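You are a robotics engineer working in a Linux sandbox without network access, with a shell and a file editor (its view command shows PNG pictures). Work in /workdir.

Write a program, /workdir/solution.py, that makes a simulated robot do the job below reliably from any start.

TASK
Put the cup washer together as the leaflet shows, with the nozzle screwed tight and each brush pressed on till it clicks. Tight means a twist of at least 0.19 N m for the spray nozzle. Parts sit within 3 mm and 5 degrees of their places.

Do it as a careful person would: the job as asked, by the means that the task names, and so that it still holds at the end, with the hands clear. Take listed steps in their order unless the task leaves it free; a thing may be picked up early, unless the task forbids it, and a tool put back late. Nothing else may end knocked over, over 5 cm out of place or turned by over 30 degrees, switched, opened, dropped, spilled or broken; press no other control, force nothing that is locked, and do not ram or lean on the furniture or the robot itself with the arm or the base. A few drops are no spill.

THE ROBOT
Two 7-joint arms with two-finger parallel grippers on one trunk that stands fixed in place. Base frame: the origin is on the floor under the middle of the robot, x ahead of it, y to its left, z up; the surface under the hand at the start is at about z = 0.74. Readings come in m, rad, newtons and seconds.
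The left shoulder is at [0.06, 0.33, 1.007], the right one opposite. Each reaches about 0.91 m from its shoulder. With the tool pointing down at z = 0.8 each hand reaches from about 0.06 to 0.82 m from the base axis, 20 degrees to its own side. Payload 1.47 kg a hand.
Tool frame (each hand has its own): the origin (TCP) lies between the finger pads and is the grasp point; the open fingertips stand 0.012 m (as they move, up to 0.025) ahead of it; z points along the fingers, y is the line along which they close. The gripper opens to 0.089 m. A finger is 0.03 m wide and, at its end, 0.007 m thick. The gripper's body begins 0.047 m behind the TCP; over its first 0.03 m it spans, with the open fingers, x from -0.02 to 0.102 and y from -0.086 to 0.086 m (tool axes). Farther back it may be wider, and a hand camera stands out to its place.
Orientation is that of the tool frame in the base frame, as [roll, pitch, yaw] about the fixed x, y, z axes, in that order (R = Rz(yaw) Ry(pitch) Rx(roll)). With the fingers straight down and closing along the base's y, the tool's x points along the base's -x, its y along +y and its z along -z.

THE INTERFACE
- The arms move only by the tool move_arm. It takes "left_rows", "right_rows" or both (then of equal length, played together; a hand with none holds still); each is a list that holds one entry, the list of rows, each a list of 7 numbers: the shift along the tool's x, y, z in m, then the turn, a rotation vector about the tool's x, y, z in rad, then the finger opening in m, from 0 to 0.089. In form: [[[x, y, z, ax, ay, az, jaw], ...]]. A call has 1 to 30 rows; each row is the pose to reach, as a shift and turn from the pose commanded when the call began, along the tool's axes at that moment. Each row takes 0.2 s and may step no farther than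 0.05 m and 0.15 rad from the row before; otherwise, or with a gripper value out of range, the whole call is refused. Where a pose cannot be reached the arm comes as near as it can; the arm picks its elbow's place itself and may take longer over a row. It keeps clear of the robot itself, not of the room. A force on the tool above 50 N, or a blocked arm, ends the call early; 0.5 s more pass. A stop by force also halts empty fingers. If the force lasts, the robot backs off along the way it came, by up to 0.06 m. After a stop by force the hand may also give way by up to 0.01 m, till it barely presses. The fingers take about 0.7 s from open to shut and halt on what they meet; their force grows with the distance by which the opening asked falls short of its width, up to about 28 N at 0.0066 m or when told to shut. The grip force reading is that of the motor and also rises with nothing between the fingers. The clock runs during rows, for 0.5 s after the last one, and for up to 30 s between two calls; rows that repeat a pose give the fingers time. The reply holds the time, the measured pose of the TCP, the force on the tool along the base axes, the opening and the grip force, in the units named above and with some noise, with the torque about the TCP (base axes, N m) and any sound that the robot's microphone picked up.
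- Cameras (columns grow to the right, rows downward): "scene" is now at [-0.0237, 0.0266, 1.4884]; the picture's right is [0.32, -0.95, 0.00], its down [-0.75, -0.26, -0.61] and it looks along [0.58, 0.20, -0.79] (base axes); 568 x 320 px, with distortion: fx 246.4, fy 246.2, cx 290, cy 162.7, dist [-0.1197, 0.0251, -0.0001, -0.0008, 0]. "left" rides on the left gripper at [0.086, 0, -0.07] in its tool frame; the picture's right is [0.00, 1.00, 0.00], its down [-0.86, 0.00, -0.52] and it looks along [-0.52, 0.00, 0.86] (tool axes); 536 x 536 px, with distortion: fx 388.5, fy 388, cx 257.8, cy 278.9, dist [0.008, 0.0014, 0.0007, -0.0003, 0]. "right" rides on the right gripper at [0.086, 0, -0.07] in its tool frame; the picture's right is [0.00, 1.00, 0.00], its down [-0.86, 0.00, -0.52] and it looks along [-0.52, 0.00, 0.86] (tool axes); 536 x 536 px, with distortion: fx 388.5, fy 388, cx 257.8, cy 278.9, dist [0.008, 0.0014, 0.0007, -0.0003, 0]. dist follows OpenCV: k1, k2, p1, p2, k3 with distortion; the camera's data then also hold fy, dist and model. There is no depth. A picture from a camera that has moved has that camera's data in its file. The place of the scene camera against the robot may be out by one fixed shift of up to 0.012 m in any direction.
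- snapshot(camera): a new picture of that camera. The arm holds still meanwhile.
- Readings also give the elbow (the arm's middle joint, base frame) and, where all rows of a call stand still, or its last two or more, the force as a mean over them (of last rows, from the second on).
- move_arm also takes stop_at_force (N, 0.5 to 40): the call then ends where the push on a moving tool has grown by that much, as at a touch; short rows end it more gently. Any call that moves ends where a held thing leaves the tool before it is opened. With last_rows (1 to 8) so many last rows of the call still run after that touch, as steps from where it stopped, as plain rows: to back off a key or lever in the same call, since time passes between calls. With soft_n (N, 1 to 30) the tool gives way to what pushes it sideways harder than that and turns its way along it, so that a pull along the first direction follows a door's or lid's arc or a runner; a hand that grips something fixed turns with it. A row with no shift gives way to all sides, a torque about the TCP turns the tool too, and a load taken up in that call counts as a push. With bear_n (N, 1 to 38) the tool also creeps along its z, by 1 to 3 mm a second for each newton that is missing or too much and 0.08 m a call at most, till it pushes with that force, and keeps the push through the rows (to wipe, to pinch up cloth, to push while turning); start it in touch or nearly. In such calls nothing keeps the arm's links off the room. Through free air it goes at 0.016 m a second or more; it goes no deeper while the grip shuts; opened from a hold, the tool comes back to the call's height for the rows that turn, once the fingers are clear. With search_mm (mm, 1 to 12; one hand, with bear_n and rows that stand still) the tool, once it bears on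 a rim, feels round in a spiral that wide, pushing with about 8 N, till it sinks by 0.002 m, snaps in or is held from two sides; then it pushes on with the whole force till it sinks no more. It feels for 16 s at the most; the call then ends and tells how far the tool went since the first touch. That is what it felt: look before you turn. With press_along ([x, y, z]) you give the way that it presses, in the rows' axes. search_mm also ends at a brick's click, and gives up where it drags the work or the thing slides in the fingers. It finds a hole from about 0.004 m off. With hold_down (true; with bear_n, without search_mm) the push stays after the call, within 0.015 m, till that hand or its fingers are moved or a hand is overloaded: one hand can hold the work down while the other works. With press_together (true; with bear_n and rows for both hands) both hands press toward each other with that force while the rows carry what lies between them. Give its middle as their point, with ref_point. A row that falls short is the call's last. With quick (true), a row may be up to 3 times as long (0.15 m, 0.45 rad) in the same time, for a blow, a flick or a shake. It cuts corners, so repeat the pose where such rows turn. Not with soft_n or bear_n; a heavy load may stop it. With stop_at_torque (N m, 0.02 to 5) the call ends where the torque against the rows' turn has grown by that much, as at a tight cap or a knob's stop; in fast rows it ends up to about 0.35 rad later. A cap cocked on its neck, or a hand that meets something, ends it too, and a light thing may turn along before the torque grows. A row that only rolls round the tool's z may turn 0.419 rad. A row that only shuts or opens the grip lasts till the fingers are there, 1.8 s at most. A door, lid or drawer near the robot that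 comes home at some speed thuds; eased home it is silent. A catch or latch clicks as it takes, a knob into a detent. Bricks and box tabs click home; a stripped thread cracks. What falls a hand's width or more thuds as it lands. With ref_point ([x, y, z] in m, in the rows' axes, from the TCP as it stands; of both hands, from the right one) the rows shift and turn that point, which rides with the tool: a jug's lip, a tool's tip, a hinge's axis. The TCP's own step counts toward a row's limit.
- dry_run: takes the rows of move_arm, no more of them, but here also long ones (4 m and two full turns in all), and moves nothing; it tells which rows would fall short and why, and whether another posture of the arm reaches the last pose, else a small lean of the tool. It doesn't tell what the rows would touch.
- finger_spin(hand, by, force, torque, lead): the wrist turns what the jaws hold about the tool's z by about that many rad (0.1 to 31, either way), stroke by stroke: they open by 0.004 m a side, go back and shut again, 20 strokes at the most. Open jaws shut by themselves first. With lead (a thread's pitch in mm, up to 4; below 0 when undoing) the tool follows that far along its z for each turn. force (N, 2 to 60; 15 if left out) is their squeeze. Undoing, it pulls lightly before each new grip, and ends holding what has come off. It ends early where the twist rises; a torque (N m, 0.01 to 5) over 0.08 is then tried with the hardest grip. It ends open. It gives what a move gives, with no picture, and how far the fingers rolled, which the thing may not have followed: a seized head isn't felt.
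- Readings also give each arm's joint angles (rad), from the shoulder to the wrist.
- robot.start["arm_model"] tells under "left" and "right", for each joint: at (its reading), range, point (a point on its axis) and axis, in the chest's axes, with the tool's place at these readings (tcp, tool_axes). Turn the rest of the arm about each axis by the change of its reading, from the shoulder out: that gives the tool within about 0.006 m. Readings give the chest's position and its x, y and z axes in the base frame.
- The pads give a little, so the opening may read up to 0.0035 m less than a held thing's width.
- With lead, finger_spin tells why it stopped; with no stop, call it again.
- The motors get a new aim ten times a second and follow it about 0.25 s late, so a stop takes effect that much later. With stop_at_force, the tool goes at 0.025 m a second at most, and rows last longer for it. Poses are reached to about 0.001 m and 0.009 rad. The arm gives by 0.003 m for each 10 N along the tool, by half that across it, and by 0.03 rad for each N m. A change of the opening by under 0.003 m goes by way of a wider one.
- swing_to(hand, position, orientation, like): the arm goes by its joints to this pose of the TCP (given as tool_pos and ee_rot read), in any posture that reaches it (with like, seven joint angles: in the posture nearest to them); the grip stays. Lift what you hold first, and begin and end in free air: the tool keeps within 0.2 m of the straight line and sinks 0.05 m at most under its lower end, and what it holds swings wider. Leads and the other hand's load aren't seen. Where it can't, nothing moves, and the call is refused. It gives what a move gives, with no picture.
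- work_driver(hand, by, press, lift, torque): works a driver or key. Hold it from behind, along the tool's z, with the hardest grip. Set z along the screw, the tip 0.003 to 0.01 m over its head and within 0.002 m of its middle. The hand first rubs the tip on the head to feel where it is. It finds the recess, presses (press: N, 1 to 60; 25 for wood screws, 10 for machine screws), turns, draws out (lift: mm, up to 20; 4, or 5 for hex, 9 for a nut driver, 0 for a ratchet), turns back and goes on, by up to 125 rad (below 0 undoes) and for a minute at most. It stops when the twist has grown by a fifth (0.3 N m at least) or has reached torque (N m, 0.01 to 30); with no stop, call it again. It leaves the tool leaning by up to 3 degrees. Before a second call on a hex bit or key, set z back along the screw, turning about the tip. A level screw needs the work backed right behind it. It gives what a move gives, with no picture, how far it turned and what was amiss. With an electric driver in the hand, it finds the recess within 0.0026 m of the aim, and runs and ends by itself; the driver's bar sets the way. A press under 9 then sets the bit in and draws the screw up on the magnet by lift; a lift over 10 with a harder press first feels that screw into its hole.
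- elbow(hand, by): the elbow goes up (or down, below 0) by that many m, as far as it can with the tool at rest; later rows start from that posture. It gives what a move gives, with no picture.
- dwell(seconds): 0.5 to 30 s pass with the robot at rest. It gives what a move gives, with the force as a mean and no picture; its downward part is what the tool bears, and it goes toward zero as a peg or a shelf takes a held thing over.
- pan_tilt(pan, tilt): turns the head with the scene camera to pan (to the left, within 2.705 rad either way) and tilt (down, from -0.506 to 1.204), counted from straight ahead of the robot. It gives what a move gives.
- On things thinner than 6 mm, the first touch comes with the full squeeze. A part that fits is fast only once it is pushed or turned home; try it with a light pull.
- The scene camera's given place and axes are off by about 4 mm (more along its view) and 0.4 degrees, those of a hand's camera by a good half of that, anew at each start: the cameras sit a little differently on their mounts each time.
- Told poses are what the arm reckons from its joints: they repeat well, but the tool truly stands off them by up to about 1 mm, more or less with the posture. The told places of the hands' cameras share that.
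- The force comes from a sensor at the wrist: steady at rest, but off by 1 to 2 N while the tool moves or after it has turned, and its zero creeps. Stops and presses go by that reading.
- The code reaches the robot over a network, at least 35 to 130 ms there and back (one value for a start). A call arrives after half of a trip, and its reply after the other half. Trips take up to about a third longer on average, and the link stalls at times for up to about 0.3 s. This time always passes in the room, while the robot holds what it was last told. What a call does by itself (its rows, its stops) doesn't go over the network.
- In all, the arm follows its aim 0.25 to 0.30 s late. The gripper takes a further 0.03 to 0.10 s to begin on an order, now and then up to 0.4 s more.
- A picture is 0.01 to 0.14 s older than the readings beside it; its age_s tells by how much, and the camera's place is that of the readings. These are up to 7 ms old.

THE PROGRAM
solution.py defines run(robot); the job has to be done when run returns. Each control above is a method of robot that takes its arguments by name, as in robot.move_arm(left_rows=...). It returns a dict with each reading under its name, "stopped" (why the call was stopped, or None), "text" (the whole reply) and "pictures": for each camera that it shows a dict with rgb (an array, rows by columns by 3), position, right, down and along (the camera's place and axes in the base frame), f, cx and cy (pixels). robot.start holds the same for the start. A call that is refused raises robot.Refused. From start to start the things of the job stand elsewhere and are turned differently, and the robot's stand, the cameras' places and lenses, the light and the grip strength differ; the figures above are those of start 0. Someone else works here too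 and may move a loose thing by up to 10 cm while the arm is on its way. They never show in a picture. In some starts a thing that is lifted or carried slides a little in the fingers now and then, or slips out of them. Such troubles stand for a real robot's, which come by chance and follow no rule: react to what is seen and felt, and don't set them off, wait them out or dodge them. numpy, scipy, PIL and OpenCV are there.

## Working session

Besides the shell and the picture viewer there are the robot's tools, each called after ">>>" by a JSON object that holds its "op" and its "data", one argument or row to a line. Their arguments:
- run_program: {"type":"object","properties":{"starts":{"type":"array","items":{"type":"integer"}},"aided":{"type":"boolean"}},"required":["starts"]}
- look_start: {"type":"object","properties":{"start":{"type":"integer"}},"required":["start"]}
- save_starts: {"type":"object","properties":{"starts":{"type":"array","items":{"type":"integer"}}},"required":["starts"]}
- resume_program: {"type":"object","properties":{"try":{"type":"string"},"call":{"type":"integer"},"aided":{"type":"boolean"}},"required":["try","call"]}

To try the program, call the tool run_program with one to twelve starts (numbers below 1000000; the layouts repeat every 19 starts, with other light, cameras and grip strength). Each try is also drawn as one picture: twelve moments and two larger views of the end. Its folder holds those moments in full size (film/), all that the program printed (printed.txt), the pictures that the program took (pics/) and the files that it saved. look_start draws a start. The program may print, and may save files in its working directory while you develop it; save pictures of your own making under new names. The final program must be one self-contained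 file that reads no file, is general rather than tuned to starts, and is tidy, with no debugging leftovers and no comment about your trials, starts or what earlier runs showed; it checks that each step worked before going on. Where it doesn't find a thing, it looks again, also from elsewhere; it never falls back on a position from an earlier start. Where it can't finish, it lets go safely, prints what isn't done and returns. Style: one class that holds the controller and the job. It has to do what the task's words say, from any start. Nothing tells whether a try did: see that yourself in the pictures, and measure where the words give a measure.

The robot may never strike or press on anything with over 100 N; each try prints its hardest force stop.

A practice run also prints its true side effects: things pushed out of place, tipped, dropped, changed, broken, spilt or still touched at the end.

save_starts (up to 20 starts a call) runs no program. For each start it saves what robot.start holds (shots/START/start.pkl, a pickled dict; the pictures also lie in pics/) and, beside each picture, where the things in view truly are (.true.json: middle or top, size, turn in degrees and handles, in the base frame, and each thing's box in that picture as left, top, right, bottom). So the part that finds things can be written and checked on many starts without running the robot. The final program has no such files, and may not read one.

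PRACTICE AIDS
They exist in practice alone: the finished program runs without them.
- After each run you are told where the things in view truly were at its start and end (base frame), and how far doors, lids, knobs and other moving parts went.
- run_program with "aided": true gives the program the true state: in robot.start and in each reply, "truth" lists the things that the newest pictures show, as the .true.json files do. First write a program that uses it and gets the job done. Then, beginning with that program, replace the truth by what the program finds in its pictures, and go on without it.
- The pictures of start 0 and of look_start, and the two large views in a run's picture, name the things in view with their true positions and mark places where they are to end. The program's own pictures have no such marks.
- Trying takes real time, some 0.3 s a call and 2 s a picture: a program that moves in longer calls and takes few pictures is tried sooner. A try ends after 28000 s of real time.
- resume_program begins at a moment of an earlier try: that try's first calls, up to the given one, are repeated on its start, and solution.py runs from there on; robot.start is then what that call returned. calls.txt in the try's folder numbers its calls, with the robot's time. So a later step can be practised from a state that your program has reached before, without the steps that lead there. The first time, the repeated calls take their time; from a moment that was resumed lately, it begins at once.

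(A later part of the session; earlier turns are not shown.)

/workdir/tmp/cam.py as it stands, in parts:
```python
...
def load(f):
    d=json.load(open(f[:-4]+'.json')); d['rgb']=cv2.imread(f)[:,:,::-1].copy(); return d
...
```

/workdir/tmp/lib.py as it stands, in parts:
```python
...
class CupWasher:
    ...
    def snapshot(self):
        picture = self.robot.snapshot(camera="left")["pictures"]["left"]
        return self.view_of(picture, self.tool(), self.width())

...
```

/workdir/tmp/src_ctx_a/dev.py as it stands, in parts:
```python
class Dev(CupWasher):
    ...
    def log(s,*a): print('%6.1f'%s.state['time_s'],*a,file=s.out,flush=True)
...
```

>>> {"op": "run_program", "data": {
  "starts": [110,111,112,113,114,115,116,117,118],
  "aided": true
}}

```text
start 110: the program ran to its end; ended at 417 s after 188 calls; force stops 0; side effects: none; picture: runs/026_start110/film.png
truly, at the start (base frame, m): round strainer middle [0.462, 0.385, 0.748], turned 111.0 degrees; rinser star middle [0.5, 0.209, 0.748], turned 30.0 degrees; spray nozzle middle [0.398, 0.156, 0.751], turned -165.0 degrees; short brush middle [0.475, 0.015, 0.818], turned 63.0 degrees; tall brush middle [0.632, -0.066, 0.836], turned 63.0 degrees; short brush middle [0.553, -0.026, 0.818], turned 63.0 degrees; brush rest middle [0.553, -0.026, 0.755], turned -117.0 degrees
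truly, at the end (base frame, m): round strainer middle [0.624, 0.303, 0.768], turned 112.0 degrees; rinser star middle [0.626, 0.303, 0.784], turned 30.0 degrees; spray nozzle middle [0.625, 0.303, 0.803], turned -108.0 degrees; short brush middle [0.625, 0.099, 0.819], turned -30.0 degrees; tall brush middle [0.625, 0.157, 0.836], turned 60.0 degrees; short brush middle [0.625, 0.215, 0.819], turned 150.0 degrees; brush rest middle [0.553, -0.026, 0.755], turned -117.0 degrees; cup washer leaflet middle [0.878, 0.187, 0.873], turned -97.0 degrees
The cup washer is put together.
elbow 0.161 J5 0.29 t 417 pics 41 swings 7 star pecks 0 []

start 111: the program ran to its end; ended at 430 s after 191 calls; force stops 0; side effects: none; picture: runs/026_start111/film.png
truly, at the start (base frame, m): round strainer middle [0.531, 0.532, 0.748], turned 2.0 degrees; rinser star middle [0.506, 0.331, 0.748], turned 76.0 degrees; spray nozzle middle [0.451, 0.492, 0.751], turned 88.0 degrees; short brush middle [0.579, 0.056, 0.818], turned 102.0 degrees; tall brush middle [0.751, 0.094, 0.836], turned 102.0 degrees; short brush middle [0.665, 0.075, 0.818], turned 102.0 degrees
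truly, at the end (base frame, m): round strainer middle [0.675, 0.454, 0.768], turned 4.0 degrees; rinser star middle [0.675, 0.454, 0.784], turned 90.0 degrees; spray nozzle middle [0.675, 0.453, 0.803], turned 40.0 degrees; short brush middle [0.675, 0.249, 0.819], turned 10.0 degrees; tall brush middle [0.675, 0.307, 0.836], turned 99.0 degrees; short brush middle [0.675, 0.365, 0.819], turned -171.0 degrees; cup washer leaflet middle [0.877, 0.392, 0.873], turned -96.0 degrees
The cup washer is put together.
elbow 0.262 J5 0.41 t 430 pics 39 swings 7 star pecks 0 []

start 112: the program ran to its end; ended at 430 s after 193 calls; force stops 0; side effects: none; picture: runs/026_start112/film.png
truly, at the start (base frame, m): round strainer middle [0.45, 0.415, 0.748], turned 16.0 degrees; rinser star middle [0.492, 0.281, 0.748], turned 126.0 degrees; spray nozzle middle [0.401, 0.166, 0.751], turned 48.0 degrees; short brush middle [0.439, 0.043, 0.818], turned 83.0 degrees; tall brush middle [0.614, 0.023, 0.836], turned 83.0 degrees; short brush middle [0.526, 0.033, 0.818], turned 83.0 degrees; brush rest middle [0.526, 0.033, 0.755], turned -97.0 degrees; red line plug middle [0.65, -0.183, 0.748], turned -18.0 degrees; blue line plug middle [0.704, -0.183, 0.748], turned -18.0 degrees
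truly, at the end (base frame, m): round strainer middle [0.625, 0.354, 0.768], turned 15.0 degrees; rinser star middle [0.625, 0.354, 0.784], turned 91.0 degrees; spray nozzle middle [0.625, 0.353, 0.803], turned 15.0 degrees; short brush middle [0.625, 0.149, 0.819], turned -10.0 degrees; tall brush middle [0.625, 0.207, 0.836], turned 80.0 degrees; short brush middle [0.625, 0.265, 0.819], turned 170.0 degrees; cup washer leaflet middle [0.834, 0.267, 0.873], turned -87.0 degrees; brush rest middle [0.526, 0.033, 0.755], turned -97.0 degrees
The cup washer is put together.
elbow 0.199 J5 0.31 t 430 pics 43 swings 7 star pecks 0 []

start 113: the program ran to its end; ended at 635 s after 233 calls; force stops 0; side effects: none; picture: runs/026_start113/film.png
truly, at the start (base frame, m): round strainer middle [0.379, 0.456, 0.748], turned -76.0 degrees; rinser star middle [0.344, 0.285, 0.748], turned 131.0 degrees; spray nozzle middle [0.333, 0.164, 0.751], turned 151.0 degrees; short brush middle [0.375, 0.048, 0.818], turned 64.0 degrees; tall brush middle [0.533, -0.03, 0.836], turned 64.0 degrees; short brush middle [0.454, 0.009, 0.818], turned 64.0 degrees; brush rest middle [0.454, 0.009, 0.755], turned -116.0 degrees; red line plug middle [0.55, -0.183, 0.748], turned -18.0 degrees; blue line plug middle [0.604, -0.183, 0.748], turned -18.0 degrees; yellow line plug middle [0.658, -0.183, 0.748], turned -18.0 degrees; cup washer leaflet middle [0.766, 0.275, 0.873], turned -79.0 degrees; white line plug middle [0.712, -0.183, 0.748], turned -18.0 degrees
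truly, at the end (base frame, m): round strainer middle [0.525, 0.354, 0.768], turned -75.0 degrees; rinser star middle [0.525, 0.353, 0.784], turned 146.0 degrees; spray nozzle middle [0.525, 0.353, 0.803], turned 115.0 degrees; short brush middle [0.525, 0.149, 0.819], turned -20.0 degrees; tall brush middle [0.525, 0.207, 0.836], turned 60.0 degrees; short brush middle [0.525, 0.265, 0.819], turned 147.0 degrees; cup washer leaflet middle [0.766, 0.275, 0.873], turned -79.0 degrees; brush rest middle [0.454, 0.009, 0.755], turned -116.0 degrees
Setback: the star slipped out of the fingers.
The cup washer is put together.
elbow 0.197 J5 0.44 t 635 pics 43 swings 9 star pecks 0 []

start 114: the program ran to its end; ended at 430 s after 185 calls; force stops 0; side effects: none; picture: runs/026_start114/film.png
truly, at the start (base frame, m): round strainer middle [0.466, 0.49, 0.748], turned -27.0 degrees; rinser star middle [0.43, 0.28, 0.748], turned -62.0 degrees; spray nozzle middle [0.404, 0.024, 0.751], turned -69.0 degrees; short brush middle [0.385, 0.128, 0.818], turned 81.0 degrees; tall brush middle [0.559, 0.102, 0.836], turned 81.0 degrees; short brush middle [0.472, 0.115, 0.818], turned 81.0 degrees; brush rest middle [0.472, 0.115, 0.755], turned -99.0 degrees; red line plug middle [0.6, -0.133, 0.748], turned -18.0 degrees
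truly, at the end (base frame, m): round strainer middle [0.575, 0.404, 0.768], turned -36.0 degrees; rinser star middle [0.574, 0.403, 0.784], turned -30.0 degrees; spray nozzle middle [0.575, 0.403, 0.803], turned 29.0 degrees; short brush middle [0.575, 0.199, 0.819], turned -12.0 degrees; tall brush middle [0.575, 0.257, 0.836], turned 80.0 degrees; short brush middle [0.575, 0.315, 0.819], turned 170.0 degrees; brush rest middle [0.472, 0.115, 0.755], turned -99.0 degrees; cup washer leaflet middle [0.814, 0.306, 0.873], turned -107.0 degrees
The cup washer is put together.
elbow 0.238 J5 0.26 t 430 pics 38 swings 9 star pecks 0 []

start 115: the program ran to its end; ended at 491 s after 242 calls; force stops 0; side effects: none; picture: runs/026_start115/film.png
truly, at the start (base frame, m): round strainer middle [0.32, 0.387, 0.748], turned -104.0 degrees; rinser star middle [0.362, 0.165, 0.748], turned 48.0 degrees; spray nozzle middle [0.435, 0.387, 0.751], turned 95.0 degrees; short brush middle [0.433, 0.014, 0.818], turned 57.0 degrees; tall brush middle [0.581, -0.082, 0.836], turned 57.0 degrees; short brush middle [0.507, -0.034, 0.818], turned 57.0 degrees; brush rest middle [0.507, -0.034, 0.755], turned -123.0 degrees; red line plug middle [0.55, -0.233, 0.748], turned -18.0 degrees; blue line plug middle [0.604, -0.233, 0.748], turned -18.0 degrees; yellow line plug middle [0.658, -0.233, 0.748], turned -18.0 degrees
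truly, at the end (base frame, m): round strainer middle [0.525, 0.303, 0.768], turned -104.0 degrees; rinser star middle [0.524, 0.303, 0.784], turned 32.0 degrees; spray nozzle middle [0.525, 0.303, 0.803], turned 50.0 degrees; short brush middle [0.525, 0.099, 0.819], turned -30.0 degrees; tall brush middle [0.525, 0.157, 0.836], turned 59.0 degrees; short brush middle [0.525, 0.215, 0.819], turned 149.0 degrees; red line plug middle [0.55, -0.233, 0.748], turned -18.0 degrees; brush rest middle [0.507, -0.034, 0.755], turned -123.0 degrees
Setback: the star is not seated on the post.
The cup washer is put together.
elbow 0.164 J5 0.20 t 491 pics 43 swings 7 star pecks 10 []

start 116: the program ran to its end; ended at 646 s after 294 calls; force stops 0; side effects: none; picture: runs/026_start116/film.png
truly, at the start (base frame, m): round strainer middle [0.401, 0.47, 0.748], turned 135.0 degrees; rinser star middle [0.385, 0.245, 0.748], turned 115.0 degrees; spray nozzle middle [0.526, -0.019, 0.751], turned 153.0 degrees; short brush middle [0.436, 0.124, 0.818], turned 78.0 degrees; tall brush middle [0.608, 0.086, 0.836], turned 78.0 degrees; short brush middle [0.522, 0.105, 0.818], turned 78.0 degrees; brush rest middle [0.522, 0.105, 0.755], turned -102.0 degrees; red line plug middle [0.6, -0.133, 0.748], turned -18.0 degrees; blue line plug middle [0.654, -0.133, 0.748], turned -18.0 degrees; yellow line plug middle [0.708, -0.133, 0.748], turned -18.0 degrees; white line plug middle [0.762, -0.133, 0.748], turned -18.0 degrees
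truly, at the end (base frame, m): round strainer middle [0.575, 0.404, 0.768], turned 129.0 degrees; rinser star middle [0.575, 0.403, 0.784], turned 90.0 degrees; spray nozzle middle [0.575, 0.403, 0.803], turned -51.0 degrees; short brush middle [0.575, 0.199, 0.819], turned -11.0 degrees; tall brush middle [0.575, 0.257, 0.836], turned 80.0 degrees; short brush middle [0.575, 0.315, 0.819], turned 170.0 degrees; brush rest middle [0.522, 0.105, 0.755], turned -102.0 degrees
Setback: the nozzle slipped out of the fingers.
Setback: the nozzle slipped out of the fingers.
The cup washer is put together.
elbow 0.222 J5 0.55 t 646 pics 70 swings 8 star pecks 0 ['T86', 'T87', 'T88', 'T0']

start 117: the program ran to its end; ended at 428 s after 183 calls; force stops 0; side effects: none; picture: runs/026_start117/film.png
truly, at the start (base frame, m): round strainer middle [0.535, 0.444, 0.748], turned 99.0 degrees; rinser star middle [0.516, 0.294, 0.748], turned -66.0 degrees; spray nozzle middle [0.438, 0.46, 0.751], turned 133.0 degrees; short brush middle [0.583, 0.025, 0.818], turned 69.0 degrees; tall brush middle [0.747, -0.039, 0.836], turned 69.0 degrees; short brush middle [0.665, -0.007, 0.818], turned 69.0 degrees; brush rest middle [0.665, -0.007, 0.755], turned -111.0 degrees
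truly, at the end (base frame, m): round strainer middle [0.675, 0.353, 0.768], turned 90.0 degrees; rinser star middle [0.675, 0.354, 0.784], turned -89.0 degrees; spray nozzle middle [0.675, 0.353, 0.803], turned 60.0 degrees; short brush middle [0.675, 0.149, 0.819], turned -20.0 degrees; tall brush middle [0.675, 0.207, 0.836], turned 80.0 degrees; short brush middle [0.675, 0.265, 0.819], turned 159.0 degrees; cup washer leaflet middle [0.919, 0.295, 0.873], turned -90.0 degrees
The cup washer is put together.
elbow 0.200 J5 0.43 t 428 pics 38 swings 7 star pecks 0 []

start 118: the program ran to its end; ended at 436 s after 191 calls; force stops 0; side effects: none; picture: runs/026_start118/film.png
truly, at the start (base frame, m): round strainer middle [0.519, 0.304, 0.748], turned -73.0 degrees; rinser star middle [0.494, 0.148, 0.748], turned 5.0 degrees; spray nozzle middle [0.578, 0.116, 0.751], turned 20.0 degrees; short brush middle [0.477, -0.063, 0.818], turned 101.0 degrees; tall brush middle [0.649, -0.029, 0.836], turned 101.0 degrees; short brush middle [0.563, -0.046, 0.818], turned 101.0 degrees
truly, at the end (base frame, m): round strainer middle [0.675, 0.303, 0.768], turned -73.0 degrees; rinser star middle [0.675, 0.303, 0.784], turned 30.0 degrees; spray nozzle middle [0.675, 0.303, 0.803], turned 97.0 degrees; short brush middle [0.675, 0.099, 0.819], turned 10.0 degrees; tall brush middle [0.675, 0.157, 0.836], turned 100.0 degrees; short brush middle [0.675, 0.215, 0.819], turned -170.0 degrees; cup washer leaflet middle [0.86, 0.211, 0.873], turned -94.0 degrees; brush rest middle [0.563, -0.046, 0.755], turned -79.0 degrees
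The cup washer is put together.
elbow 0.163 J5 0.35 t 436 pics 40 swings 10 star pecks 0 []
```

```bash
cd /workdir; sed -n '/STEP put_on_post star/,/STEP press_on tall/p' runs/026_start113/log.txt | grep -v "elbow\|travel\|swing\|  pic\|meas" | cut -c1-200 | head -70
```

```text
  87.9 STEP put_on_post star
  92.2 inspect 0.0043 done=False star [0.3447 0.2846 0.7396] yaw 10.4 tilt 2.1 q 0.84 s -1.00 ('err', array([ 0.8, -0.1, -0.4]), 131.0, 0)
  94.2 inspect 0.0002 done=False star [0.3446 0.2847 0.7397] yaw 10.5 tilt 2.0 q 0.86 s -1.00 ('err', array([ 0.7, -0.1, -0.3]), 131.0, 0)
  95.9 inspect 0.0001 done=False star [0.3445 0.2848 0.7396] yaw 10.6 tilt 0.6 q 0.95 s -1.00 ('err', array([ 0.6, -0.1, -0.4]), 131.0, 0)
  95.9 take star [0.3445 0.2848 0.7396] yaw 10.6 tilt 0.6 q 0.95 s -1.00 ('err', array([ 0.6, -0.1, -0.4]), 131.0, 0)
  95.9    grip hd 135 tilt 0 gap 0.036 effort 0.0
 102.5    took [ 0.0007 -0.0002 -0.0004] w 0.024 g 22.1
 102.5 held star [0.345  0.2857 0.7712] yaw 11.1 tilt 1.2 q 0.90 s -1.00 ('err', array([ 1.1, -0.3, -0.8]), 131.0, 1)
 105.4 SETBACK
 111.3 inspect 0.0687 done=False star [0.4185 0.3159 0.7399] yaw 7.3 tilt 1.5 q 0.98 s -1.00 ('err', array([ 0.3, -1. , -0.1]), 127.0, 0)
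 121.3 inspect 0.0001 done=False star [0.4186 0.3158 0.7397] yaw 7.0 tilt 0.5 q 0.93 s -1.00 ('err', array([ 0.7, -1.2, -0.3]), 127.0, 0)
 130.3 inspect 0.0003 done=False star [0.4186 0.3155 0.7394] yaw 7.0 tilt 0.2 q 0.95 s -1.00 ('err', array([ 0.6, -1.6, -0.6]), 127.0, 0)
 130.3 take star [0.4186 0.3155 0.7394] yaw 7.0 tilt 0.2 q 0.95 s -1.00 ('err', array([ 0.6, -1.6, -0.6]), 127.0, 0)
 130.3    grip hd 90 tilt 0 gap 0.021 effort 0.0
 143.6    took [ 0.0005  0.0001 -0.    ] w 0.024 g 21.8
 143.6 held star [0.4197 0.3155 0.771 ] yaw 6.6 tilt 0.1 q 0.95 s -1.00 ('err', array([-0.3, -1.5, -0. ]), 127.0, 0)
 147.6 held star [0.5252 0.3542 0.8143] yaw 30.3 tilt 0.9 q 0.86 s -1.00 ('err', array([ 1.3, -0.8, -0.7]), 150.0, 0)
 150.6    push [ 0.4 -1.1 24.5] [0.0, -0.3, -0.3]
 153.0    push [ 0.6 -1.  11.9] [0.3, -1.1, 0.8]
 154.2    push [ 0.5 -1.2 11.6] [0.1, -1.0, -0.1]
 154.2 inserted star [ 0.5 -1.2 11.6] tool [-1.3  0. ] F [0.1, -1.0, -0.1]
 154.2    release star [ 0.0005 -0.0011  0.0556] T0 tool hd 113 tilt -0 F [0.1, -1.0, -0.1] J [-0.026, 0.192, -0.021, 2.262, 0.003, 0.67, 1.92]
 156.9 inspect 0.0000 done=True star [0.5254 0.3519 0.7758] yaw 28.4 tilt 1.3 q 0.88 s -1.00 ('err', array([ 0.5, -1. , -0.2]), 148.0, 0)
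 156.9 STEP screw_on nozzle
 162.1 inspect 0.0027 done=False nozzle [0.3335 0.1647 0.74  ] yaw 0.0 tilt 0.0 q 1.00 s -1.00 ('err', array([0.5, 0.7, 0. ]), 151.0, 0)
 163.7 inspect 0.0003 done=False nozzle [0.3334 0.1645 0.74  ] yaw 0.0 tilt 0.0 q 1.00 s -1.00 ('err', array([0.4, 0.5, 0. ]), 151.0, 0)
 163.7 take nozzle [0.3334 0.1645 0.74  ] yaw 0.0 tilt 0.0 q 1.00 s -1.00 ('err', array([0.4, 0.5, 0. ]), 151.0, 0)
 163.7    grip hd 112 tilt 0 gap 0.029 effort 0.0
 170.2    took [-0.      0.0001 -0.0003] w 0.024 g 21.5
 170.2 held nozzle [0.3336 0.1645 0.7722] yaw -0.0 tilt 0.0 q 1.00 s -1.00 ('err', array([-0.4, -0.5,  0.2]), 150.0, 0)
 175.1 held nozzle [0.5247 0.3533 0.8157] yaw -19.9 tilt 0.1 q 1.00 s -1.00 ('err', array([-0.3,  0.3, -0.3]), 130.0, 0)
 178.3    push [-0.5 -0.3  0.2] [-0.1, -0.1, -0.1]
 178.3 inserted nozzle [-0.5 -0.3  0.2] tool [-0.2 -0.5] F [-0.1, -0.1, -0.1]
 178.3    release nozzle [-0.0004 -0.0002  0.0692] T0 tool hd 93 tilt -0 F [-0.1, -0.1, -0.1] J [-0.065, 0.202, 0.012, 2.236, 0.0, 0.71, 1.564]
 181.1 inspect 0.0000 done=True nozzle [0.5251 0.3532 0.798 ] yaw 0.0 tilt 0.0 q 1.00 s -1.00 ('err', array([0.1, 0.2, 0. ]), 130.0, 0)
 196.2   ! finger_spin ['fingers rolled: 2.007', 'strokes: 2'] [0.5252 0.3525 0.8219] w 0.038 tq 0.01
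 209.3   ! finger_spin ['fingers rolled: 2.007', 'strokes: 2'] [0.5246 0.3523 0.8215] w 0.0376 tq 0.01
 221.9   ! finger_spin ['fingers rolled: 2.007', 'strokes: 2'] [0.5252 0.3531 0.8217] w 0.0372 tq 0.01
 235.0   ! finger_spin ['fingers rolled: 2.007', 'strokes: 2'] [0.5251 0.3528 0.8222] w 0.038 tq 0.01
 247.9   ! finger_spin ['fingers rolled: 2.007', 'strokes: 2'] [0.5248 0.3527 0.8216] w 0.038 tq 0.02
 260.4   ! finger_spin ['fingers rolled: 2.007', 'strokes: 2'] [0.5248 0.3525 0.8212] w 0.038 tq 0.01
 273.3   ! finger_spin ['fingers rolled: 2.007', 'strokes: 2'] [0.5251 0.3529 0.8219] w 0.0376 tq 0.01
 286.2   ! finger_spin ['fingers rolled: 2.007', 'strokes: 2'] [0.5251 0.353  0.8217] w 0.0372 tq 0.01
 299.1   ! finger_spin ['fingers rolled: 2.007', 'strokes: 2'] [0.525  0.3526 0.8214] w 0.0376 tq 0.01
 311.6   ! finger_spin ['fingers rolled: 2.007', 'strokes: 2'] [0.5259 0.3531 0.8219] w 0.038 tq 0.01
 324.5   ! finger_spin ['fingers rolled: 2.007', 'strokes: 2'] [0.5247 0.3525 0.8212] w 0.0384 tq 0.0
 337.4   ! finger_spin ['fingers rolled: 2.007', 'strokes: 2'] [0.5249 0.3526 0.8217] w 0.038 tq 0.01
 350.9   ! finger_spin ['fingers rolled: 2.007', 'strokes: 2'] [0.5255 0.3531 0.8222] w 0.0369 tq 0.01
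 373.0   ! finger_spin ['fingers rolled: 2.007', 'strokes: 3'] [0.5244 0.3513 0.8214] w 0.038 tq 0.01
 387.7   ! finger_spin ['fingers rolled: 2.007', 'strokes: 2'] [0.5247 0.3524 0.8219] w 0.0369 tq 0.01
 411.1   ! finger_spin ['fingers rolled: 2.007', 'strokes: 3'] [0.525  0.3533 0.8212] w 0.0364 tq 0.0
 432.1   ! finger_spin ['fingers rolled: 2.007', 'strokes: 3'] [0.5257 0.3533 0.8212] w 0.0369 tq 0.01
 454.2   ! finger_spin ['fingers rolled: 2.007', 'strokes: 3'] [0.5252 0.3529 0.8217] w 0.0369 tq 0.01
 475.9   ! finger_spin ['fingers rolled: 2.007', 'strokes: 3'] [0.5252 0.3528 0.8215] w 0.0369 tq 0.01
 497.3   ! finger_spin ['fingers rolled: 2.007', 'strokes: 3'] [0.525  0.3529 0.8224] w 0.0369 tq 0.01
 520.6   ! finger_spin ['fingers rolled: 1.763', 'strokes: 3', 'stopped: the twist at the wrist rose to the torque asked for'] [0.5254 0.353  0.8223] w 0.0369 tq 0.01
 523.5 STEP press_on tall
```

```bash
cd /workdir && grep plate runs/026_start115/log.txt; sed -n '/STEP put_on_post star/,/STEP screw_on/p' runs/026_start115/log.txt | grep -v "elbow\|travel\|swing\|  pic\|meas\|  ! move" | cut -c1-170 | head -70
```

```text
  48.9 plate [0.5252 0.3032 0.74  ] -90.00 q0.98 mount [-1.4  0.9 -3.  -0.2  3.3  0.2] wall 0.202 leaflet 0.183
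  79.0 STEP put_on_post star
  83.6 inspect 0.0019 done=False star [0.3623 0.1643 0.7394] yaw 47.9 tilt 1.7 q 0.85 s -1.00 ('err', array([ 0.5, -0.5, -0.6]), 48.0, 0)
  85.3 inspect 0.0003 done=False star [0.3626 0.1643 0.7393] yaw 47.9 tilt 1.0 q 0.84 s -1.00 ('err', array([ 0.8, -0.6, -0.7]), 48.0, 0)
  85.3 take star [0.3626 0.1643 0.7393] yaw 47.9 tilt 1.0 q 0.84 s -1.00 ('err', array([ 0.8, -0.6, -0.7]), 48.0, 0)
  85.3    grip hd 120 tilt 0 gap 0.035 effort 0.0
  91.9    took [-0.0002  0.0003  0.0004] w 0.0238 g 28.0
  91.9 held star [0.3635 0.1637 0.7707] yaw 47.9 tilt 0.7 q 0.78 s -1.00 ('err', array([ 1.6, -1.3, -1.3]), 48.0, 0)
  96.4 held star [0.5248 0.3031 0.815 ] yaw 30.6 tilt 0.6 q 0.73 s -1.00 ('err', array([ 0.7, -1.9, -1. ]), 31.0, 1)
  99.5    push [ 0.9 -1.6 24.5] [-0.3, -0.5, -0.3]
 100.7    push [ 0.8 -1.1 25. ] [-0.5, -0.6, 0.4]
 100.7    peck [ 0.8 -1.1 25. ]
 104.6    push [ 1.7 -1.2 25.2] [-0.3, 0.0, 0.1]
 105.7    push [ 1.6 -1.1 25.2] [-0.4, -0.1, 0.5]
 105.7    peck [ 1.6 -1.1 25.2]
 109.3    push [ 2.   1.2 26.6] [0.1, 0.2, 0.2]
 110.5    push [ 2.1  1.3 26.6] [0.1, 0.4, 0.0]
 110.5    peck [ 2.1  1.3 26.6]
 114.3    push [-0.5  2.1 26.5] [-0.1, 0.1, 0.6]
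 115.5    push [-1.   2.  26.5] [0.1, 0.1, 0.4]
 115.5    peck [-1.   2.  26.5]
 119.5    push [-0.5 -1.  25. ] [0.4, -1.4, 0.7]
 120.7    push [-0.7 -0.7 25.3] [0.3, -1.0, 0.8]
 120.7    peck [-0.7 -0.7 25.3]
 126.0    push [-0.1 -1.9 10.3] [1.7, -0.1, -0.7]
 128.2    push [ 0.1 -1.8 -0.5] [3.2, -1.2, 0.9]
 128.2 inserted star [ 0.1 -1.8 -0.5] tool [-1.8 -0.3] F [3.2, -1.2, 0.9]
 128.2    release star [ 0.0001 -0.0018  0.0435] T0 tool hd 102 tilt -1 F [3.2, -1.2, 0.9] J [0.007, 0.218, 0.051, 2.269, -0.007, 0.639, 1.836]
 131.1 inspect 0.0000 done=False star [0.5252 0.3021 0.7756] yaw 33.8 tilt 2.9 q 0.79 s -1.00 ('err', array([ 1.4, -0.6, -0.4]), 34.0, 0)
 131.1 SETBACK
 133.8 inspect 0.0000 done=False star [0.5251 0.3018 0.7756] yaw 33.9 tilt 2.7 q 0.80 s -1.00 ('err', array([ 1.3, -0.8, -0.4]), 34.0, 0)
 135.5 inspect 0.0000 done=False star [0.5255 0.3018 0.7756] yaw 33.9 tilt 2.6 q 0.77 s -1.00 ('err', array([ 1.6, -0.9, -0.4]), 34.0, 0)
 135.5 take star [0.5255 0.3018 0.7756] yaw 33.9 tilt 2.6 q 0.77 s -1.00 ('err', array([ 1.6, -0.9, -0.4]), 34.0, 0)
 135.5    grip hd 105 tilt 0 gap 0.013 effort 0.0
 142.2    took [-0.0006  0.0004 -0.    ] w 0.0241 g 27.6
 142.2 held star [0.5256 0.3019 0.8117] yaw 34.2 tilt 0.7 q 0.75 s -1.00 ('err', array([ 0.6, -1.1, -1.3]), 34.0, 0)
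 145.1 held star [0.5255 0.3029 0.8153] yaw 30.0 tilt 0.3 q 0.74 s -1.00 ('err', array([ 0.4, -2.1, -1.7]), 30.0, 1)
 148.2    push [ 0.3 -0.7 25.2] [-0.1, -1.4, 0.2]
 149.4    push [ 0.5 -0.7 25.2] [-0.2, -0.8, 0.3]
 149.4    peck [ 0.5 -0.7 25.2]
 153.2    push [ 2.4 -0.8 25.9] [-0.2, 0.1, -0.1]
 154.4    push [ 2.4 -0.8 25.8] [-0.4, 0.1, 0.2]
 154.4    peck [ 2.4 -0.8 25.8]
 158.1    push [ 1.3  2.2 26.8] [-0.1, 0.2, 0.7]
 159.3    push [ 1.5  2.1 26.8] [0.2, 0.2, 0.1]
 159.3    peck [ 1.5  2.1 26.8]
 163.1    push [-0.7  1.4 26.5] [-0.2, -0.1, 0.7]
 164.3    push [-0.3  1.4 26.5] [0.0, 0.2, 0.1]
 164.3    peck [-0.3  1.4 26.5]
 168.2    push [-1.3 -0.3 26. ] [1.1, -0.9, 0.4]
 169.4    push [-0.8 -0.2 25.8] [0.5, -0.7, 0.5]
 169.4    peck [-0.8 -0.2 25.8]
 175.8    push [-0.1 -1.9 -0.9] [3.1, -0.2, 0.8]
 175.8 inserted star [-0.1 -1.9 -0.9] tool [-1.9 -0.4] F [3.1, -0.2, 0.8]
 175.8    release star [-0.0001 -0.0018  0.0431] T0 tool hd 101 tilt -1 F [3.1, -0.2, 0.8] J [0.019, 0.223, 0.037, 2.26, 0.0, 0.649, 1.813]
 178.7 inspect 0.0000 done=True star [0.5251 0.3021 0.7755] yaw 31.6 tilt 2.6 q 0.79 s -1.00 ('err', array([ 1.3, -0.6, -0.5]), 32.0, 0)
 178.7 STEP screw_on nozzle
```

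```bash
cd /workdir && cat > tmp/t46.py <<'EOF'
import glob,json,re,numpy as np
for r in sorted(glob.glob('/workdir/runs/01[4-8]_*'))+sorted(glob.glob('/workdir/runs/02[156]_*')):
    try: L=open(r+'/log.txt').read()
    except: continue
    ys=[]
    for pat in ('*star_inspect','*nozzle_screw_on'):
        fs=sorted(glob.glob(r+'/d'+pat+'.json'))
        t=[t for t in json.load(open(fs[-1]))['truth'] if 'star' in t['name']] if fs else []
        ys.append((t[0]['yaw']%60-30) if t else None)
    sp=re.findall(r"strokes: (\d)",L); g=re.findall(r"took .* g ([\d.]+)",L)
    ins=re.findall(r"inserted star \[(.*?)\] tool \[(.*?)\]",L)
    print(r[-12:],ys,'spins',len(sp),''.join(sp),'grip',g[:1],'pecks',L.count('peck'),ins[-1:] )
EOF
python tmp/t46.py
```

```text
s/014_start1 [0.0, -1.0] spins 13 2222222222223 grip ['23.2'] pecks 20 [('-0.2 -1.1 -1.5', '-1.1 -0.4')]
/014_start11 [0.0, 0.0] spins 13 2222222222223 grip ['28.0'] pecks 0 [(' 0.6 -0.4 -0.5', '-0.6  0.4')]
/014_start12 [0.0, 0.0] spins 13 2222222222223 grip ['27.9'] pecks 17 [(' 0.5 -0.8 -0.6', '-0.7  0.6')]
/014_start13 [-1.0, -1.0] spins 13 2222222222224 grip ['27.4'] pecks 0 [(' 0.1 -0.2  0.5', '0.2 0.1')]
s/014_start2 [1.0, None] spins 0  grip ['23.1'] pecks 0 [('-0.4  0.4 -0.6', '-0.5 -0.3')]
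s/014_start3 [-1.0, -1.0] spins 13 2222222222223 grip ['27.8'] pecks 0 [(' 0.7 -0.6 -1.3', '-0.8  0.4')]
s/014_start4 [-3.0, -3.0] spins 13 2222222222223 grip ['23.9'] pecks 4 [('-0.8 -0.3  0.5', '-0.8 -0.3')]
s/014_start5 [0.0, 0.0] spins 13 2222222222223 grip ['28.4'] pecks 0 [(' 0.5 -0.4 -0.9', '-0.4  0.5')]
s/014_start6 [-1.0, None] spins 0  grip ['28.2'] pecks 3 [('-0.2  0.5  0.5', '-0.3 -0.4')]
s/014_start7 [1.0, 1.0] spins 13 2222222222223 grip ['28.0'] pecks 4 [('-1.  -0.7  0.6', '-1.2 -0.2')]
s/014_start8 [0.0, -2.0] spins 21 222222222222333333332 grip ['19.6'] pecks 0 [(' 0.7 -0.6 -1.4', '-0.9  0.2')]
s/014_start9 [0.0, -1.0] spins 13 2222222222223 grip ['27.8'] pecks 0 [(' 0.4 -0.9 -0.4', '-0.9  0.5')]
/015_start14 [0.0, None] spins 0  grip ['26.1'] pecks 0 [('-0.4 -0.4 -1. ', '-0.6 -0.1')]
/015_start15 [0.0, None] spins 0  grip ['27.9'] pecks 0 [('-0.3 -0.1 -0.7', '-0.4  0. ')]
/016_start15 [0.0, None] spins 0  grip ['27.7'] pecks 0 [('-0.2 -0.6 -0.5', '-0.3  0.5')]
/016_start16 [0.0, None] spins 0  grip ['21.4'] pecks 0 [(' 0.9 -1.  -0.7', '-1.3  0.1')]
s/016_start8 [0.0, None] spins 0  grip ['20.2'] pecks 0 [(' 0.5 -0.9 -1.5', '-1.  -0.2')]
s/017_start1 [0.0, None] spins 0  grip ['22.9'] pecks 5 [('-0.6 -1.5 -1.7', '-1.4 -0.9')]
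/017_start12 [2.0, None] spins 0  grip ['27.8'] pecks 4 [('-0.  -1.2  0.1', '-1.2  0.1')]
/017_start17 [0.0, None] spins 0  grip ['27.9'] pecks 4 [('-0.7 -1.  -0.3', '-1.2  0.3')]
/017_start18 [0.0, None] spins 0  grip ['21.1'] pecks 0 [(' 0.4 -0.8 -1.3', '-0.8  0.3')]
s/017_start3 [-1.0, None] spins 0  grip ['28.6'] pecks 0 [(' 0.5 -1.1 -1.4', '-1.2  0.1')]
s/017_start7 [1.0, None] spins 0  grip ['28.4'] pecks 0 [(' 1.  -1.7 -0.6', '-2.   0.1')]
s/018_start0 [3.0, 2.0] spins 13 2222222222223 grip ['28.4'] pecks 5 [('-0.3 -1.8 -0.2', '-1.7 -0.6')]
/018_start12 [0.0, 0.0] spins 13 2222222222223 grip ['28.0'] pecks 0 [('-0.2 -0.  -1.1', ' 0.  -0.2')]
/018_start15 [0.0, 0.0] spins 13 2222222222223 grip ['27.9'] pecks 0 [('-0.2 -0.2 -0.3', '-0.2  0.1')]
s/018_start3 [3.0, 2.0] spins 13 2222222222223 grip ['27.6'] pecks 0 [('-0.5 -0.1 12. ', '-0.5 -0. ')]
s/018_start6 [1.0, 1.0] spins 13 2222222222223 grip ['27.7'] pecks 0 [('-0.1 -0.4 -1.2', '-0.3  0.2')]
s/018_start9 [-1.0, -1.0] spins 13 2222222222223 grip ['28.5'] pecks 5 [('-0.6 -1.4 -0.2', '-1.5  0.4')]
s/021_start1 [2.0, 2.0] spins 13 2222222222223 grip ['22.8'] pecks 7 [('-1.4 -0.1 -0.2', '-1.2 -0.7')]
/021_start10 [0.0, 0.0] spins 13 2222222222223 grip ['28.0'] pecks 0 [(' 0.5 -0.4 -0.5', '-0.6  0.1')]
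/021_start14 [0.0, 0.0] spins 13 2222222222223 grip ['25.7'] pecks 0 [(' 0.1  0.  -0.3', '-0.  -0.1')]
/021_start15 [0.0, 0.0] spins 13 2222222222223 grip ['27.7'] pecks 0 [('-0.6  0.1 -0.4', '-0.5 -0.2')]
s/021_start4 [1.0, 0.0] spins 13 2222222222223 grip ['23.9'] pecks 0 [(' 0.2 -0.7 -0.8', '-0.7  0.2')]
s/021_start5 [0.0, 0.0] spins 13 2222222222223 grip ['27.8'] pecks 0 [(' 0.  -0.  -1.3', '-0.  0.')]
025_start100 [0.0, 0.0] spins 13 2222222222223 grip ['28.0'] pecks 5 [(' 0.4 -1.6  0.4', '-1.6 -0.2')]
025_start101 [0.0, 0.0] spins 13 2222222222223 grip ['26.6'] pecks 0 [(' 0.  -1.  -0.8', '-0.9  0.5')]
025_start102 [0.0, 0.0] spins 13 2222222222223 grip ['28.2'] pecks 0 [(' 1.6 -1.6  0.2', '-2.1  0.7')]
025_start103 [1.0, 1.0] spins 13 2222222222223 grip ['28.1'] pecks 0 [(' 0.9 -0.5 11.1', '-0.9  0.4')]
025_start104 [0.0, 0.0] spins 13 2222222222223 grip ['27.5'] pecks 5 [(' 0.4 -2.2 -0.7', '-2.3 -0.2')]
025_start105 [2.0, 2.0] spins 13 2222222222224 grip ['21.8'] pecks 0 [(' 1.  -0.9  0.2', '-1.3  0.3')]
025_start106 [0.0, -1.0] spins 13 2222222222223 grip ['28.1'] pecks 0 [(' 0.1 -0.2 -1.1', '-0.2 -0. ')]
025_start107 [1.0, 0.0] spins 14 22222222222232 grip ['27.6'] pecks 5 [('-0.9 -1.4 -1.4', '-1.5 -0.8')]
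025_start108 [-1.0, -1.0] spins 13 2222222222223 grip ['27.8'] pecks 0 [(' 0.4 -0.7  0.2', '0.7 0.4')]
025_start109 [-2.0, -2.0] spins 13 2222222222224 grip ['22.3'] pecks 3 [(' 0.  -0.5 -0.1', '-0.4  0.3')]
026_start110 [0.0, 0.0] spins 13 2222222222223 grip ['28.3'] pecks 0 [('-0.  -0.2 -0.5', '-0.1  0.2')]
026_start111 [0.0, 0.0] spins 14 22222222222222 grip ['24.3'] pecks 0 [(' 0.2 -0.5 -1.1', '-0.5 -0.2')]
026_start112 [1.0, 1.0] spins 13 2222222222223 grip ['28.0'] pecks 0 [(' 0.1 -0.9 -1.8', '-0.8 -0.2')]
026_start113 [-2.0, -4.0] spins 21 222222222222232333333 grip ['22.1'] pecks 0 [(' 0.5 -1.2 11.6', '-1.3  0. ')]
026_start114 [0.0, 0.0] spins 13 2222222222223 grip ['28.0'] pecks 0 [(' 0.6 -0.3 -0.5', '-0.7  0.1')]
026_start115 [2.0, 2.0] spins 13 2222222222223 grip ['27.8'] pecks 10 [('-0.1 -1.9 -0.9', '-1.9 -0.4')]
026_start116 [1.0, 0.0] spins 13 2222222222223 grip ['27.9'] pecks 0 [('-0.1 -0.6 -0.5', '-0.6  0.2')]
026_start117 [1.0, 1.0] spins 13 2222222222223 grip ['27.5'] pecks 0 [(' 0.6 -1.  -0.8', '-1.1  0.3')]
026_start118 [0.0, 0.0] spins 13 2222222222223 grip ['25.5'] pecks 0 [(' 0.2 -0.7 11.5', '-0.8 -0.1')]
```

```bash
cd /workdir && grep -n finger_spin runs/026_start113/calls.txt | sed -n 11,15p; cat > solution.py <<'EOF'
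import numpy as np
def run(robot):
    s=robot.start; print({k:v for k,v in s.items() if k not in ('pictures','arm_model','truth','text') and not k.startswith('right')})
    print([t for t in s['truth'] if 'nozzle' in t['name']])
    def mv(rows,**k):
        r=robot.move_arm(left_rows=[rows],**k); print(np.round(r['left_ee_rot'][2],3),r['left_torque'],r['left_grip_force'],r['left_gripper_width'],r['stopped']); return r
    for tq in (0.22,):
        r=robot.finger_spin(hand='left',by=2.0,force=15,torque=tq,lead=1.5)
        print({k:v for k,v in r.items() if k not in ('pictures','arm_model','truth','text') and not k.startswith(('right','left_','chest','head'))})
    o=robot.snapshot(camera='left'); print([(t['name'],t['yaw'],t['centre']) for t in o['truth'] if 'nozzle' in t['name'] or 'star' in t['name']])
    mv([[0,0,0,0,0,0,0.0]]); mv([[0,0,0,0,0,0,0.0]]*3)
    for i in range(10): mv([[0,0,0,0,0,0.015,0.0]]*3)
    mv([[0,0,0,0,0,0,0.038]])
    o=robot.snapshot(camera='left'); print([(t['name'],t['yaw'],t['centre']) for t in o['truth'] if 'nozzle' in t['name'] or 'star' in t['name']])
    mv([[0,0,0,0,0,0,0.0]]); mv([[0,0,0,0,0,0,0.0]]*3)
    for i in range(10): mv([[0,0,0,0,0,-0.015,0.0]]*3)
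    mv([[0,0,0,0,0,0,0.038]])
    o=robot.snapshot(camera='left'); print([(t['name'],t['yaw'],t['centre']) for t in o['truth'] if 'nozzle' in t['name'] or 'star' in t['name']])
EOF
```

```text
143:143 324.5 s finger_spin
146:146 337.4 s finger_spin
149:149 350.9 s finger_spin
152:152 373.0 s finger_spin
155:155 387.7 s finger_spin
```

>>> {"op": "resume_program", "data": {
  "try": "026_start113",
  "call": 151,
  "aided": true
}}

```text
start 113: the program ran to its end; ended at 402 s after 30 calls; force stops 0; side effects: none; picture: runs/027_start113/film.png
truly, at the start (base frame, m): round strainer middle [0.379, 0.456, 0.748], turned -76.0 degrees; rinser star middle [0.344, 0.285, 0.748], turned 131.0 degrees; spray nozzle middle [0.333, 0.164, 0.751], turned 151.0 degrees; short brush middle [0.375, 0.048, 0.818], turned 64.0 degrees; tall brush middle [0.533, -0.03, 0.836], turned 64.0 degrees; short brush middle [0.454, 0.009, 0.818], turned 64.0 degrees; brush rest middle [0.454, 0.009, 0.755], turned -116.0 degrees; red line plug middle [0.55, -0.183, 0.748], turned -18.0 degrees; blue line plug middle [0.604, -0.183, 0.748], turned -18.0 degrees; yellow line plug middle [0.658, -0.183, 0.748], turned -18.0 degrees; cup washer leaflet middle [0.766, 0.275, 0.873], turned -79.0 degrees; white line plug middle [0.712, -0.183, 0.748], turned -18.0 degrees
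truly, at the end (base frame, m): round strainer middle [0.525, 0.354, 0.768], turned -75.0 degrees; rinser star middle [0.525, 0.353, 0.784], turned 147.0 degrees; spray nozzle middle [0.525, 0.353, 0.803], turned 118.0 degrees; short brush middle [0.375, 0.048, 0.818], turned 64.0 degrees; tall brush middle [0.533, -0.03, 0.836], turned 64.0 degrees; short brush middle [0.454, 0.009, 0.818], turned 64.0 degrees; cup washer leaflet middle [0.766, 0.275, 0.873], turned -79.0 degrees; brush rest middle [0.454, 0.009, 0.755], turned -116.0 degrees
{'stopped': None, 'time_s': 355.8, 'left_tool_pos': [0.5247, 0.3542, 0.8224], 'left_ee_rot': [-3.138, -0.002, 2.672], 'left_force': [-0.1, 0.8, -0.8], 'left_torque': [-0.09, -0.11, -0.02], 'left_gripper_width': 0.038, 'left_grip_force': 0.2, 'left_joint angles': [0.255, 0.216, -0.311, 2.239, 0.106, 0.702, 2.541], 'left_elbow': [0.172, 0.317, 1.282], "left joints allow a turn about the tool's z of": [5.76, -0.524], 'chest position': [-0.0001, 0.0001, 1.0069], 'chest axes': [[1.0, 0.0, 0.0], [0.0, 1.0, 0.0], [0.0, 0.0, 1.0]], 'head pan, tilt': [0.447, 0.983]}
[{'name': 'spray nozzle', 'centre': [0.525, 0.353, 0.803], 'size': [0.025, 0.024, 0.022], 'yaw': 121.0, 'tilt': 0, 'foot_top_z': [0.792, 0.814]}]
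{'stopped': 'the twist at the wrist rose to the torque asked for', 'time_s': 371.0, 'fingers rolled': 1.012, 'strokes': 2}
[('rinser star', 148.0, [0.525, 0.353, 0.784]), ('spray nozzle', 120.0, [0.525, 0.353, 0.803])]
2.033 [-0.09, 0.0, 0.05] 21.6 0.024 None
2.035 [-0.09, 0.0, 0.08] 22.3 0.024 None
2.023 [-0.1, 0.02, 0.18] 21.9 0.0244 None
2.005 [-0.03, -0.12, 0.16] 21.3 0.0244 None
1.991 [-0.08, 0.0, 0.18] 22.0 0.0244 None
1.974 [-0.05, -0.07, 0.19] 22.2 0.0244 None
1.96 [-0.03, -0.09, 0.12] 21.9 0.0244 None
1.948 [0.0, -0.11, 0.14] 21.7 0.0244 None
1.929 [-0.02, -0.04, 0.12] 21.4 0.0244 None
1.915 [-0.02, -0.11, 0.12] 21.6 0.0248 None
1.902 [-0.06, -0.08, 0.18] 22.1 0.0248 None
1.881 [-0.03, -0.07, 0.15] 21.9 0.0248 None
1.881 [-0.06, -0.05, 0.0] 0.0 0.038 None
[('rinser star', 147.0, [0.525, 0.353, 0.784]), ('spray nozzle', 118.0, [0.525, 0.353, 0.803])]
1.881 [-0.06, 0.0, 0.0] 21.9 0.0248 None
1.881 [-0.08, 0.07, 0.06] 22.2 0.0248 None
1.89 [-0.09, 0.05, -0.03] 21.9 0.0248 None
1.908 [-0.08, 0.04, 0.01] 22.2 0.0248 None
1.922 [-0.05, 0.03, -0.02] 21.8 0.0244 None
1.941 [-0.03, 0.02, -0.01] 21.7 0.0244 None
1.951 [-0.05, -0.05, -0.03] 21.9 0.0244 None
1.971 [-0.07, -0.05, -0.01] 21.9 0.0244 None
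1.983 [-0.05, -0.07, 0.01] 21.6 0.0244 None
1.997 [-0.09, 0.0, 0.03] 22.0 0.024 None
2.016 [-0.07, -0.05, 0.0] 21.3 0.024 None
2.03 [-0.07, -0.07, -0.03] 22.5 0.024 None
2.03 [-0.07, -0.06, -0.01] 0.1 0.0384 None
[('rinser star', 147.0, [0.525, 0.353, 0.784]), ('spray nozzle', 118.0, [0.525, 0.353, 0.803])]
```

```bash
cd /workdir && cat > tmp/t47.py <<'EOF'
import glob,json,re,numpy as np
for r in sorted(glob.glob('/workdir/runs/01[4-9]_*'))+sorted(glob.glob('/workdir/runs/02[0156]_*')):
    try: L=open(r+'/log.txt').read()
    except: continue
    fs=sorted(glob.glob(r+'/d*nozzle*.json')); k=[i for i,f in enumerate(fs) if 'screw_on' in f]
    if not k: continue
    ys=[]
    for f in fs[k[0]-1:k[0]+1]:
        T=json.load(open(f))['truth']; ys.append([next((t['yaw'] for t in T if n in t['name']),np.nan) for n in ('nozzle','star')])
    sp=re.findall(r"strokes: (\d)",L); g=re.findall(r"took .* g ([\d.]+)",L); ro=re.findall(r"rolled: ([\d.]+)",L)
    d=(np.array(ys[0])-ys[1]+180)%360-180
    print(r[-12:],'nozzle past',d[0],'star',d[1],'spins',len(sp),''.join(sp)[11:],'grip',g[0],'rolled %.2f'%sum(map(float,ro)))
EOF
python tmp/t47.py; ls runs | head -20; ls tmp/*.py | head -80 | tr '\n' ' '
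```

```text
s/014_start1 nozzle past 11.0 star 1.0 spins 13 23 grip 23.2 rolled 25.45
/014_start11 nozzle past 14.0 star 0.0 spins 13 23 grip 28.0 rolled 25.45
/014_start12 nozzle past 12.0 star 0.0 spins 13 23 grip 27.9 rolled 25.45
/014_start13 nozzle past 11.0 star 0.0 spins 13 24 grip 27.4 rolled 25.46
s/014_start3 nozzle past 14.0 star 0.0 spins 13 23 grip 27.8 rolled 25.46
s/014_start4 nozzle past 12.0 star 0.0 spins 13 23 grip 23.9 rolled 25.46
s/014_start5 nozzle past 26.0 star 0.0 spins 13 23 grip 28.4 rolled 25.46
s/014_start7 nozzle past 13.0 star 0.0 spins 13 23 grip 28.0 rolled 25.46
s/014_start8 nozzle past 15.0 star 2.0 spins 21 2333333332 grip 19.6 rolled 40.32
s/014_start9 nozzle past 11.0 star 1.0 spins 13 23 grip 27.8 rolled 25.48
s/018_start0 nozzle past 14.0 star 1.0 spins 13 23 grip 28.4 rolled 25.46
/018_start12 nozzle past 14.0 star 0.0 spins 13 23 grip 28.0 rolled 25.45
/018_start15 nozzle past 14.0 star 0.0 spins 13 23 grip 27.9 rolled 25.43
s/018_start3 nozzle past 13.0 star 1.0 spins 13 23 grip 27.6 rolled 25.48
s/018_start6 nozzle past 12.0 star 0.0 spins 13 23 grip 27.7 rolled 25.46
s/018_start9 nozzle past 12.0 star 0.0 spins 13 23 grip 28.5 rolled 25.48
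s/019_start1 nozzle past 12.0 star 0.0 spins 13 24 grip 22.9 rolled 25.45
/019_start11 nozzle past 14.0 star 0.0 spins 13 23 grip 28.0 rolled 25.45
s/019_start2 nozzle past 10.0 star 0.0 spins 13 23 grip 23.2 rolled 25.46
s/019_start4 nozzle past 12.0 star 1.0 spins 13 24 grip 24.7 rolled 25.46
s/019_start5 nozzle past 15.0 star 1.0 spins 13 23 grip 28.2 rolled 25.46
s/019_start7 nozzle past 14.0 star 0.0 spins 13 23 grip 27.7 rolled 25.48
s/019_start8 nozzle past 11.0 star 0.0 spins 15 2222 grip 19.6 rolled 28.47
s/020_start1 nozzle past 11.0 star 0.0 spins 13 23 grip 22.8 rolled 25.45
/020_start10 nozzle past 13.0 star 1.0 spins 13 24 grip 27.5 rolled 25.17
/020_start13 nozzle past 13.0 star 0.0 spins 13 23 grip 28.2 rolled 25.46
/020_start14 nozzle past 12.0 star 1.0 spins 13 23 grip 25.9 rolled 25.45
/020_start16 nozzle past 15.0 star 2.0 spins 22 22333333234 grip 21.4 rolled 43.56
/020_start17 nozzle past 14.0 star 0.0 spins 13 23 grip 27.7 rolled 25.45
/020_start18 nozzle past 11.0 star 0.0 spins 13 24 grip 20.9 rolled 25.46
s/020_start5 nozzle past 14.0 star 0.0 spins 13 23 grip 28.2 rolled 25.17
s/021_start1 nozzle past 12.0 star 0.0 spins 13 23 grip 22.8 rolled 25.45
/021_start10 nozzle past 15.0 star 0.0 spins 13 23 grip 28.0 rolled 25.45
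/021_start14 nozzle past 11.0 star 0.0 spins 13 23 grip 25.7 rolled 25.45
/021_start15 nozzle past 14.0 star 0.0 spins 13 23 grip 27.7 rolled 25.43
s/021_start4 nozzle past 11.0 star 1.0 spins 13 23 grip 23.9 rolled 25.46
s/021_start5 nozzle past 15.0 star 0.0 spins 13 23 grip 27.8 rolled 25.46
025_start100 nozzle past 13.0 star 0.0 spins 13 23 grip 28.0 rolled 25.45
025_start101 nozzle past 14.0 star 0.0 spins 13 23 grip 26.6 rolled 25.45
025_start102 nozzle past 14.0 star 0.0 spins 13 23 grip 28.2 rolled 25.45
025_start103 nozzle past 14.0 star 0.0 spins 13 23 grip 28.1 rolled 25.46
025_start104 nozzle past 14.0 star 0.0 spins 13 23 grip 27.5 rolled 25.46
025_start105 nozzle past 12.0 star 0.0 spins 13 24 grip 21.8 rolled 25.45
025_start106 nozzle past 11.0 star 1.0 spins 13 23 grip 28.1 rolled 25.46
025_start107 nozzle past 13.0 star 1.0 spins 14 232 grip 27.6 rolled 27.10
025_start108 nozzle past 11.0 star 0.0 spins 13 23 grip 27.8 rolled 25.46
025_start109 nozzle past 9.0 star 0.0 spins 13 24 grip 22.3 rolled 25.46
026_start110 nozzle past 13.0 star 0.0 spins 13 23 grip 28.3 rolled 25.45
026_start111 nozzle past 10.0 star 0.0 spins 14 222 grip 24.3 rolled 26.27
026_start112 nozzle past 13.0 star 0.0 spins 13 23 grip 28.0 rolled 25.46
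026_start113 nozzle past 15.0 star 2.0 spins 21 2232333333 grip 22.1 rolled 41.90
026_start114 nozzle past 14.0 star 0.0 spins 13 23 grip 28.0 rolled 25.45
026_start115 nozzle past 14.0 star 0.0 spins 13 23 grip 27.8 rolled 25.46
026_start116 nozzle past 12.0 star 1.0 spins 13 23 grip 27.9 rolled 25.45
026_start117 nozzle past 13.0 star 0.0 spins 13 23 grip 27.5 rolled 25.46
026_start118 nozzle past 13.0 star 0.0 spins 13 23 grip 25.5 rolled 25.45
002_start1
003_start1
004_start1
005_start1
006_start1
007_start1
008_start1
009_start3
010_start0
010_start10
010_start11
010_start12
010_start13
010_start2
010_start4
010_start5
010_start6
010_start7
010_start8
010_start9
tmp/aided.py tmp/aided_sol.py tmp/base.py tmp/cam.py tmp/col.py tmp/dev_base.py tmp/e1.py tmp/e2.py tmp/e50.py tmp/e51.py tmp/e52.py tmp/e53.py tmp/e54.py tmp/e55.py tmp/e56.py tmp/ed.py tmp/exp1.py tmp/exp2.py tmp/exp3.py tmp/exp4.py tmp/exp5.py tmp/fing.py tmp/kin.py tmp/last.py tmp/lib.py tmp/mont.py tmp/rep.py tmp/t1.py tmp/t10.py tmp/t11.py tmp/t12.py tmp/t13.py tmp/t14.py tmp/t15.py tmp/t16.py tmp/t17.py tmp/t18.py tmp/t19.py tmp/t2.py tmp/t20.py tmp/t21.py tmp/t3.py tmp/t30.py tmp/t31.py tmp/t32.py tmp/t33.py tmp/t34.py tmp/t35.py tmp/t36.py tmp/t37.py tmp/t38.py tmp/t39.py tmp/t4.py tmp/t40.py tmp/t41.py tmp/t42.py tmp/t43.py tmp/t44.py tmp/t45.py tmp/t46.py tmp/t47.py tmp/t5.py tmp/t6.py tmp/t7.py tmp/t8.py tmp/t9.py tmp/vt.py 
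```

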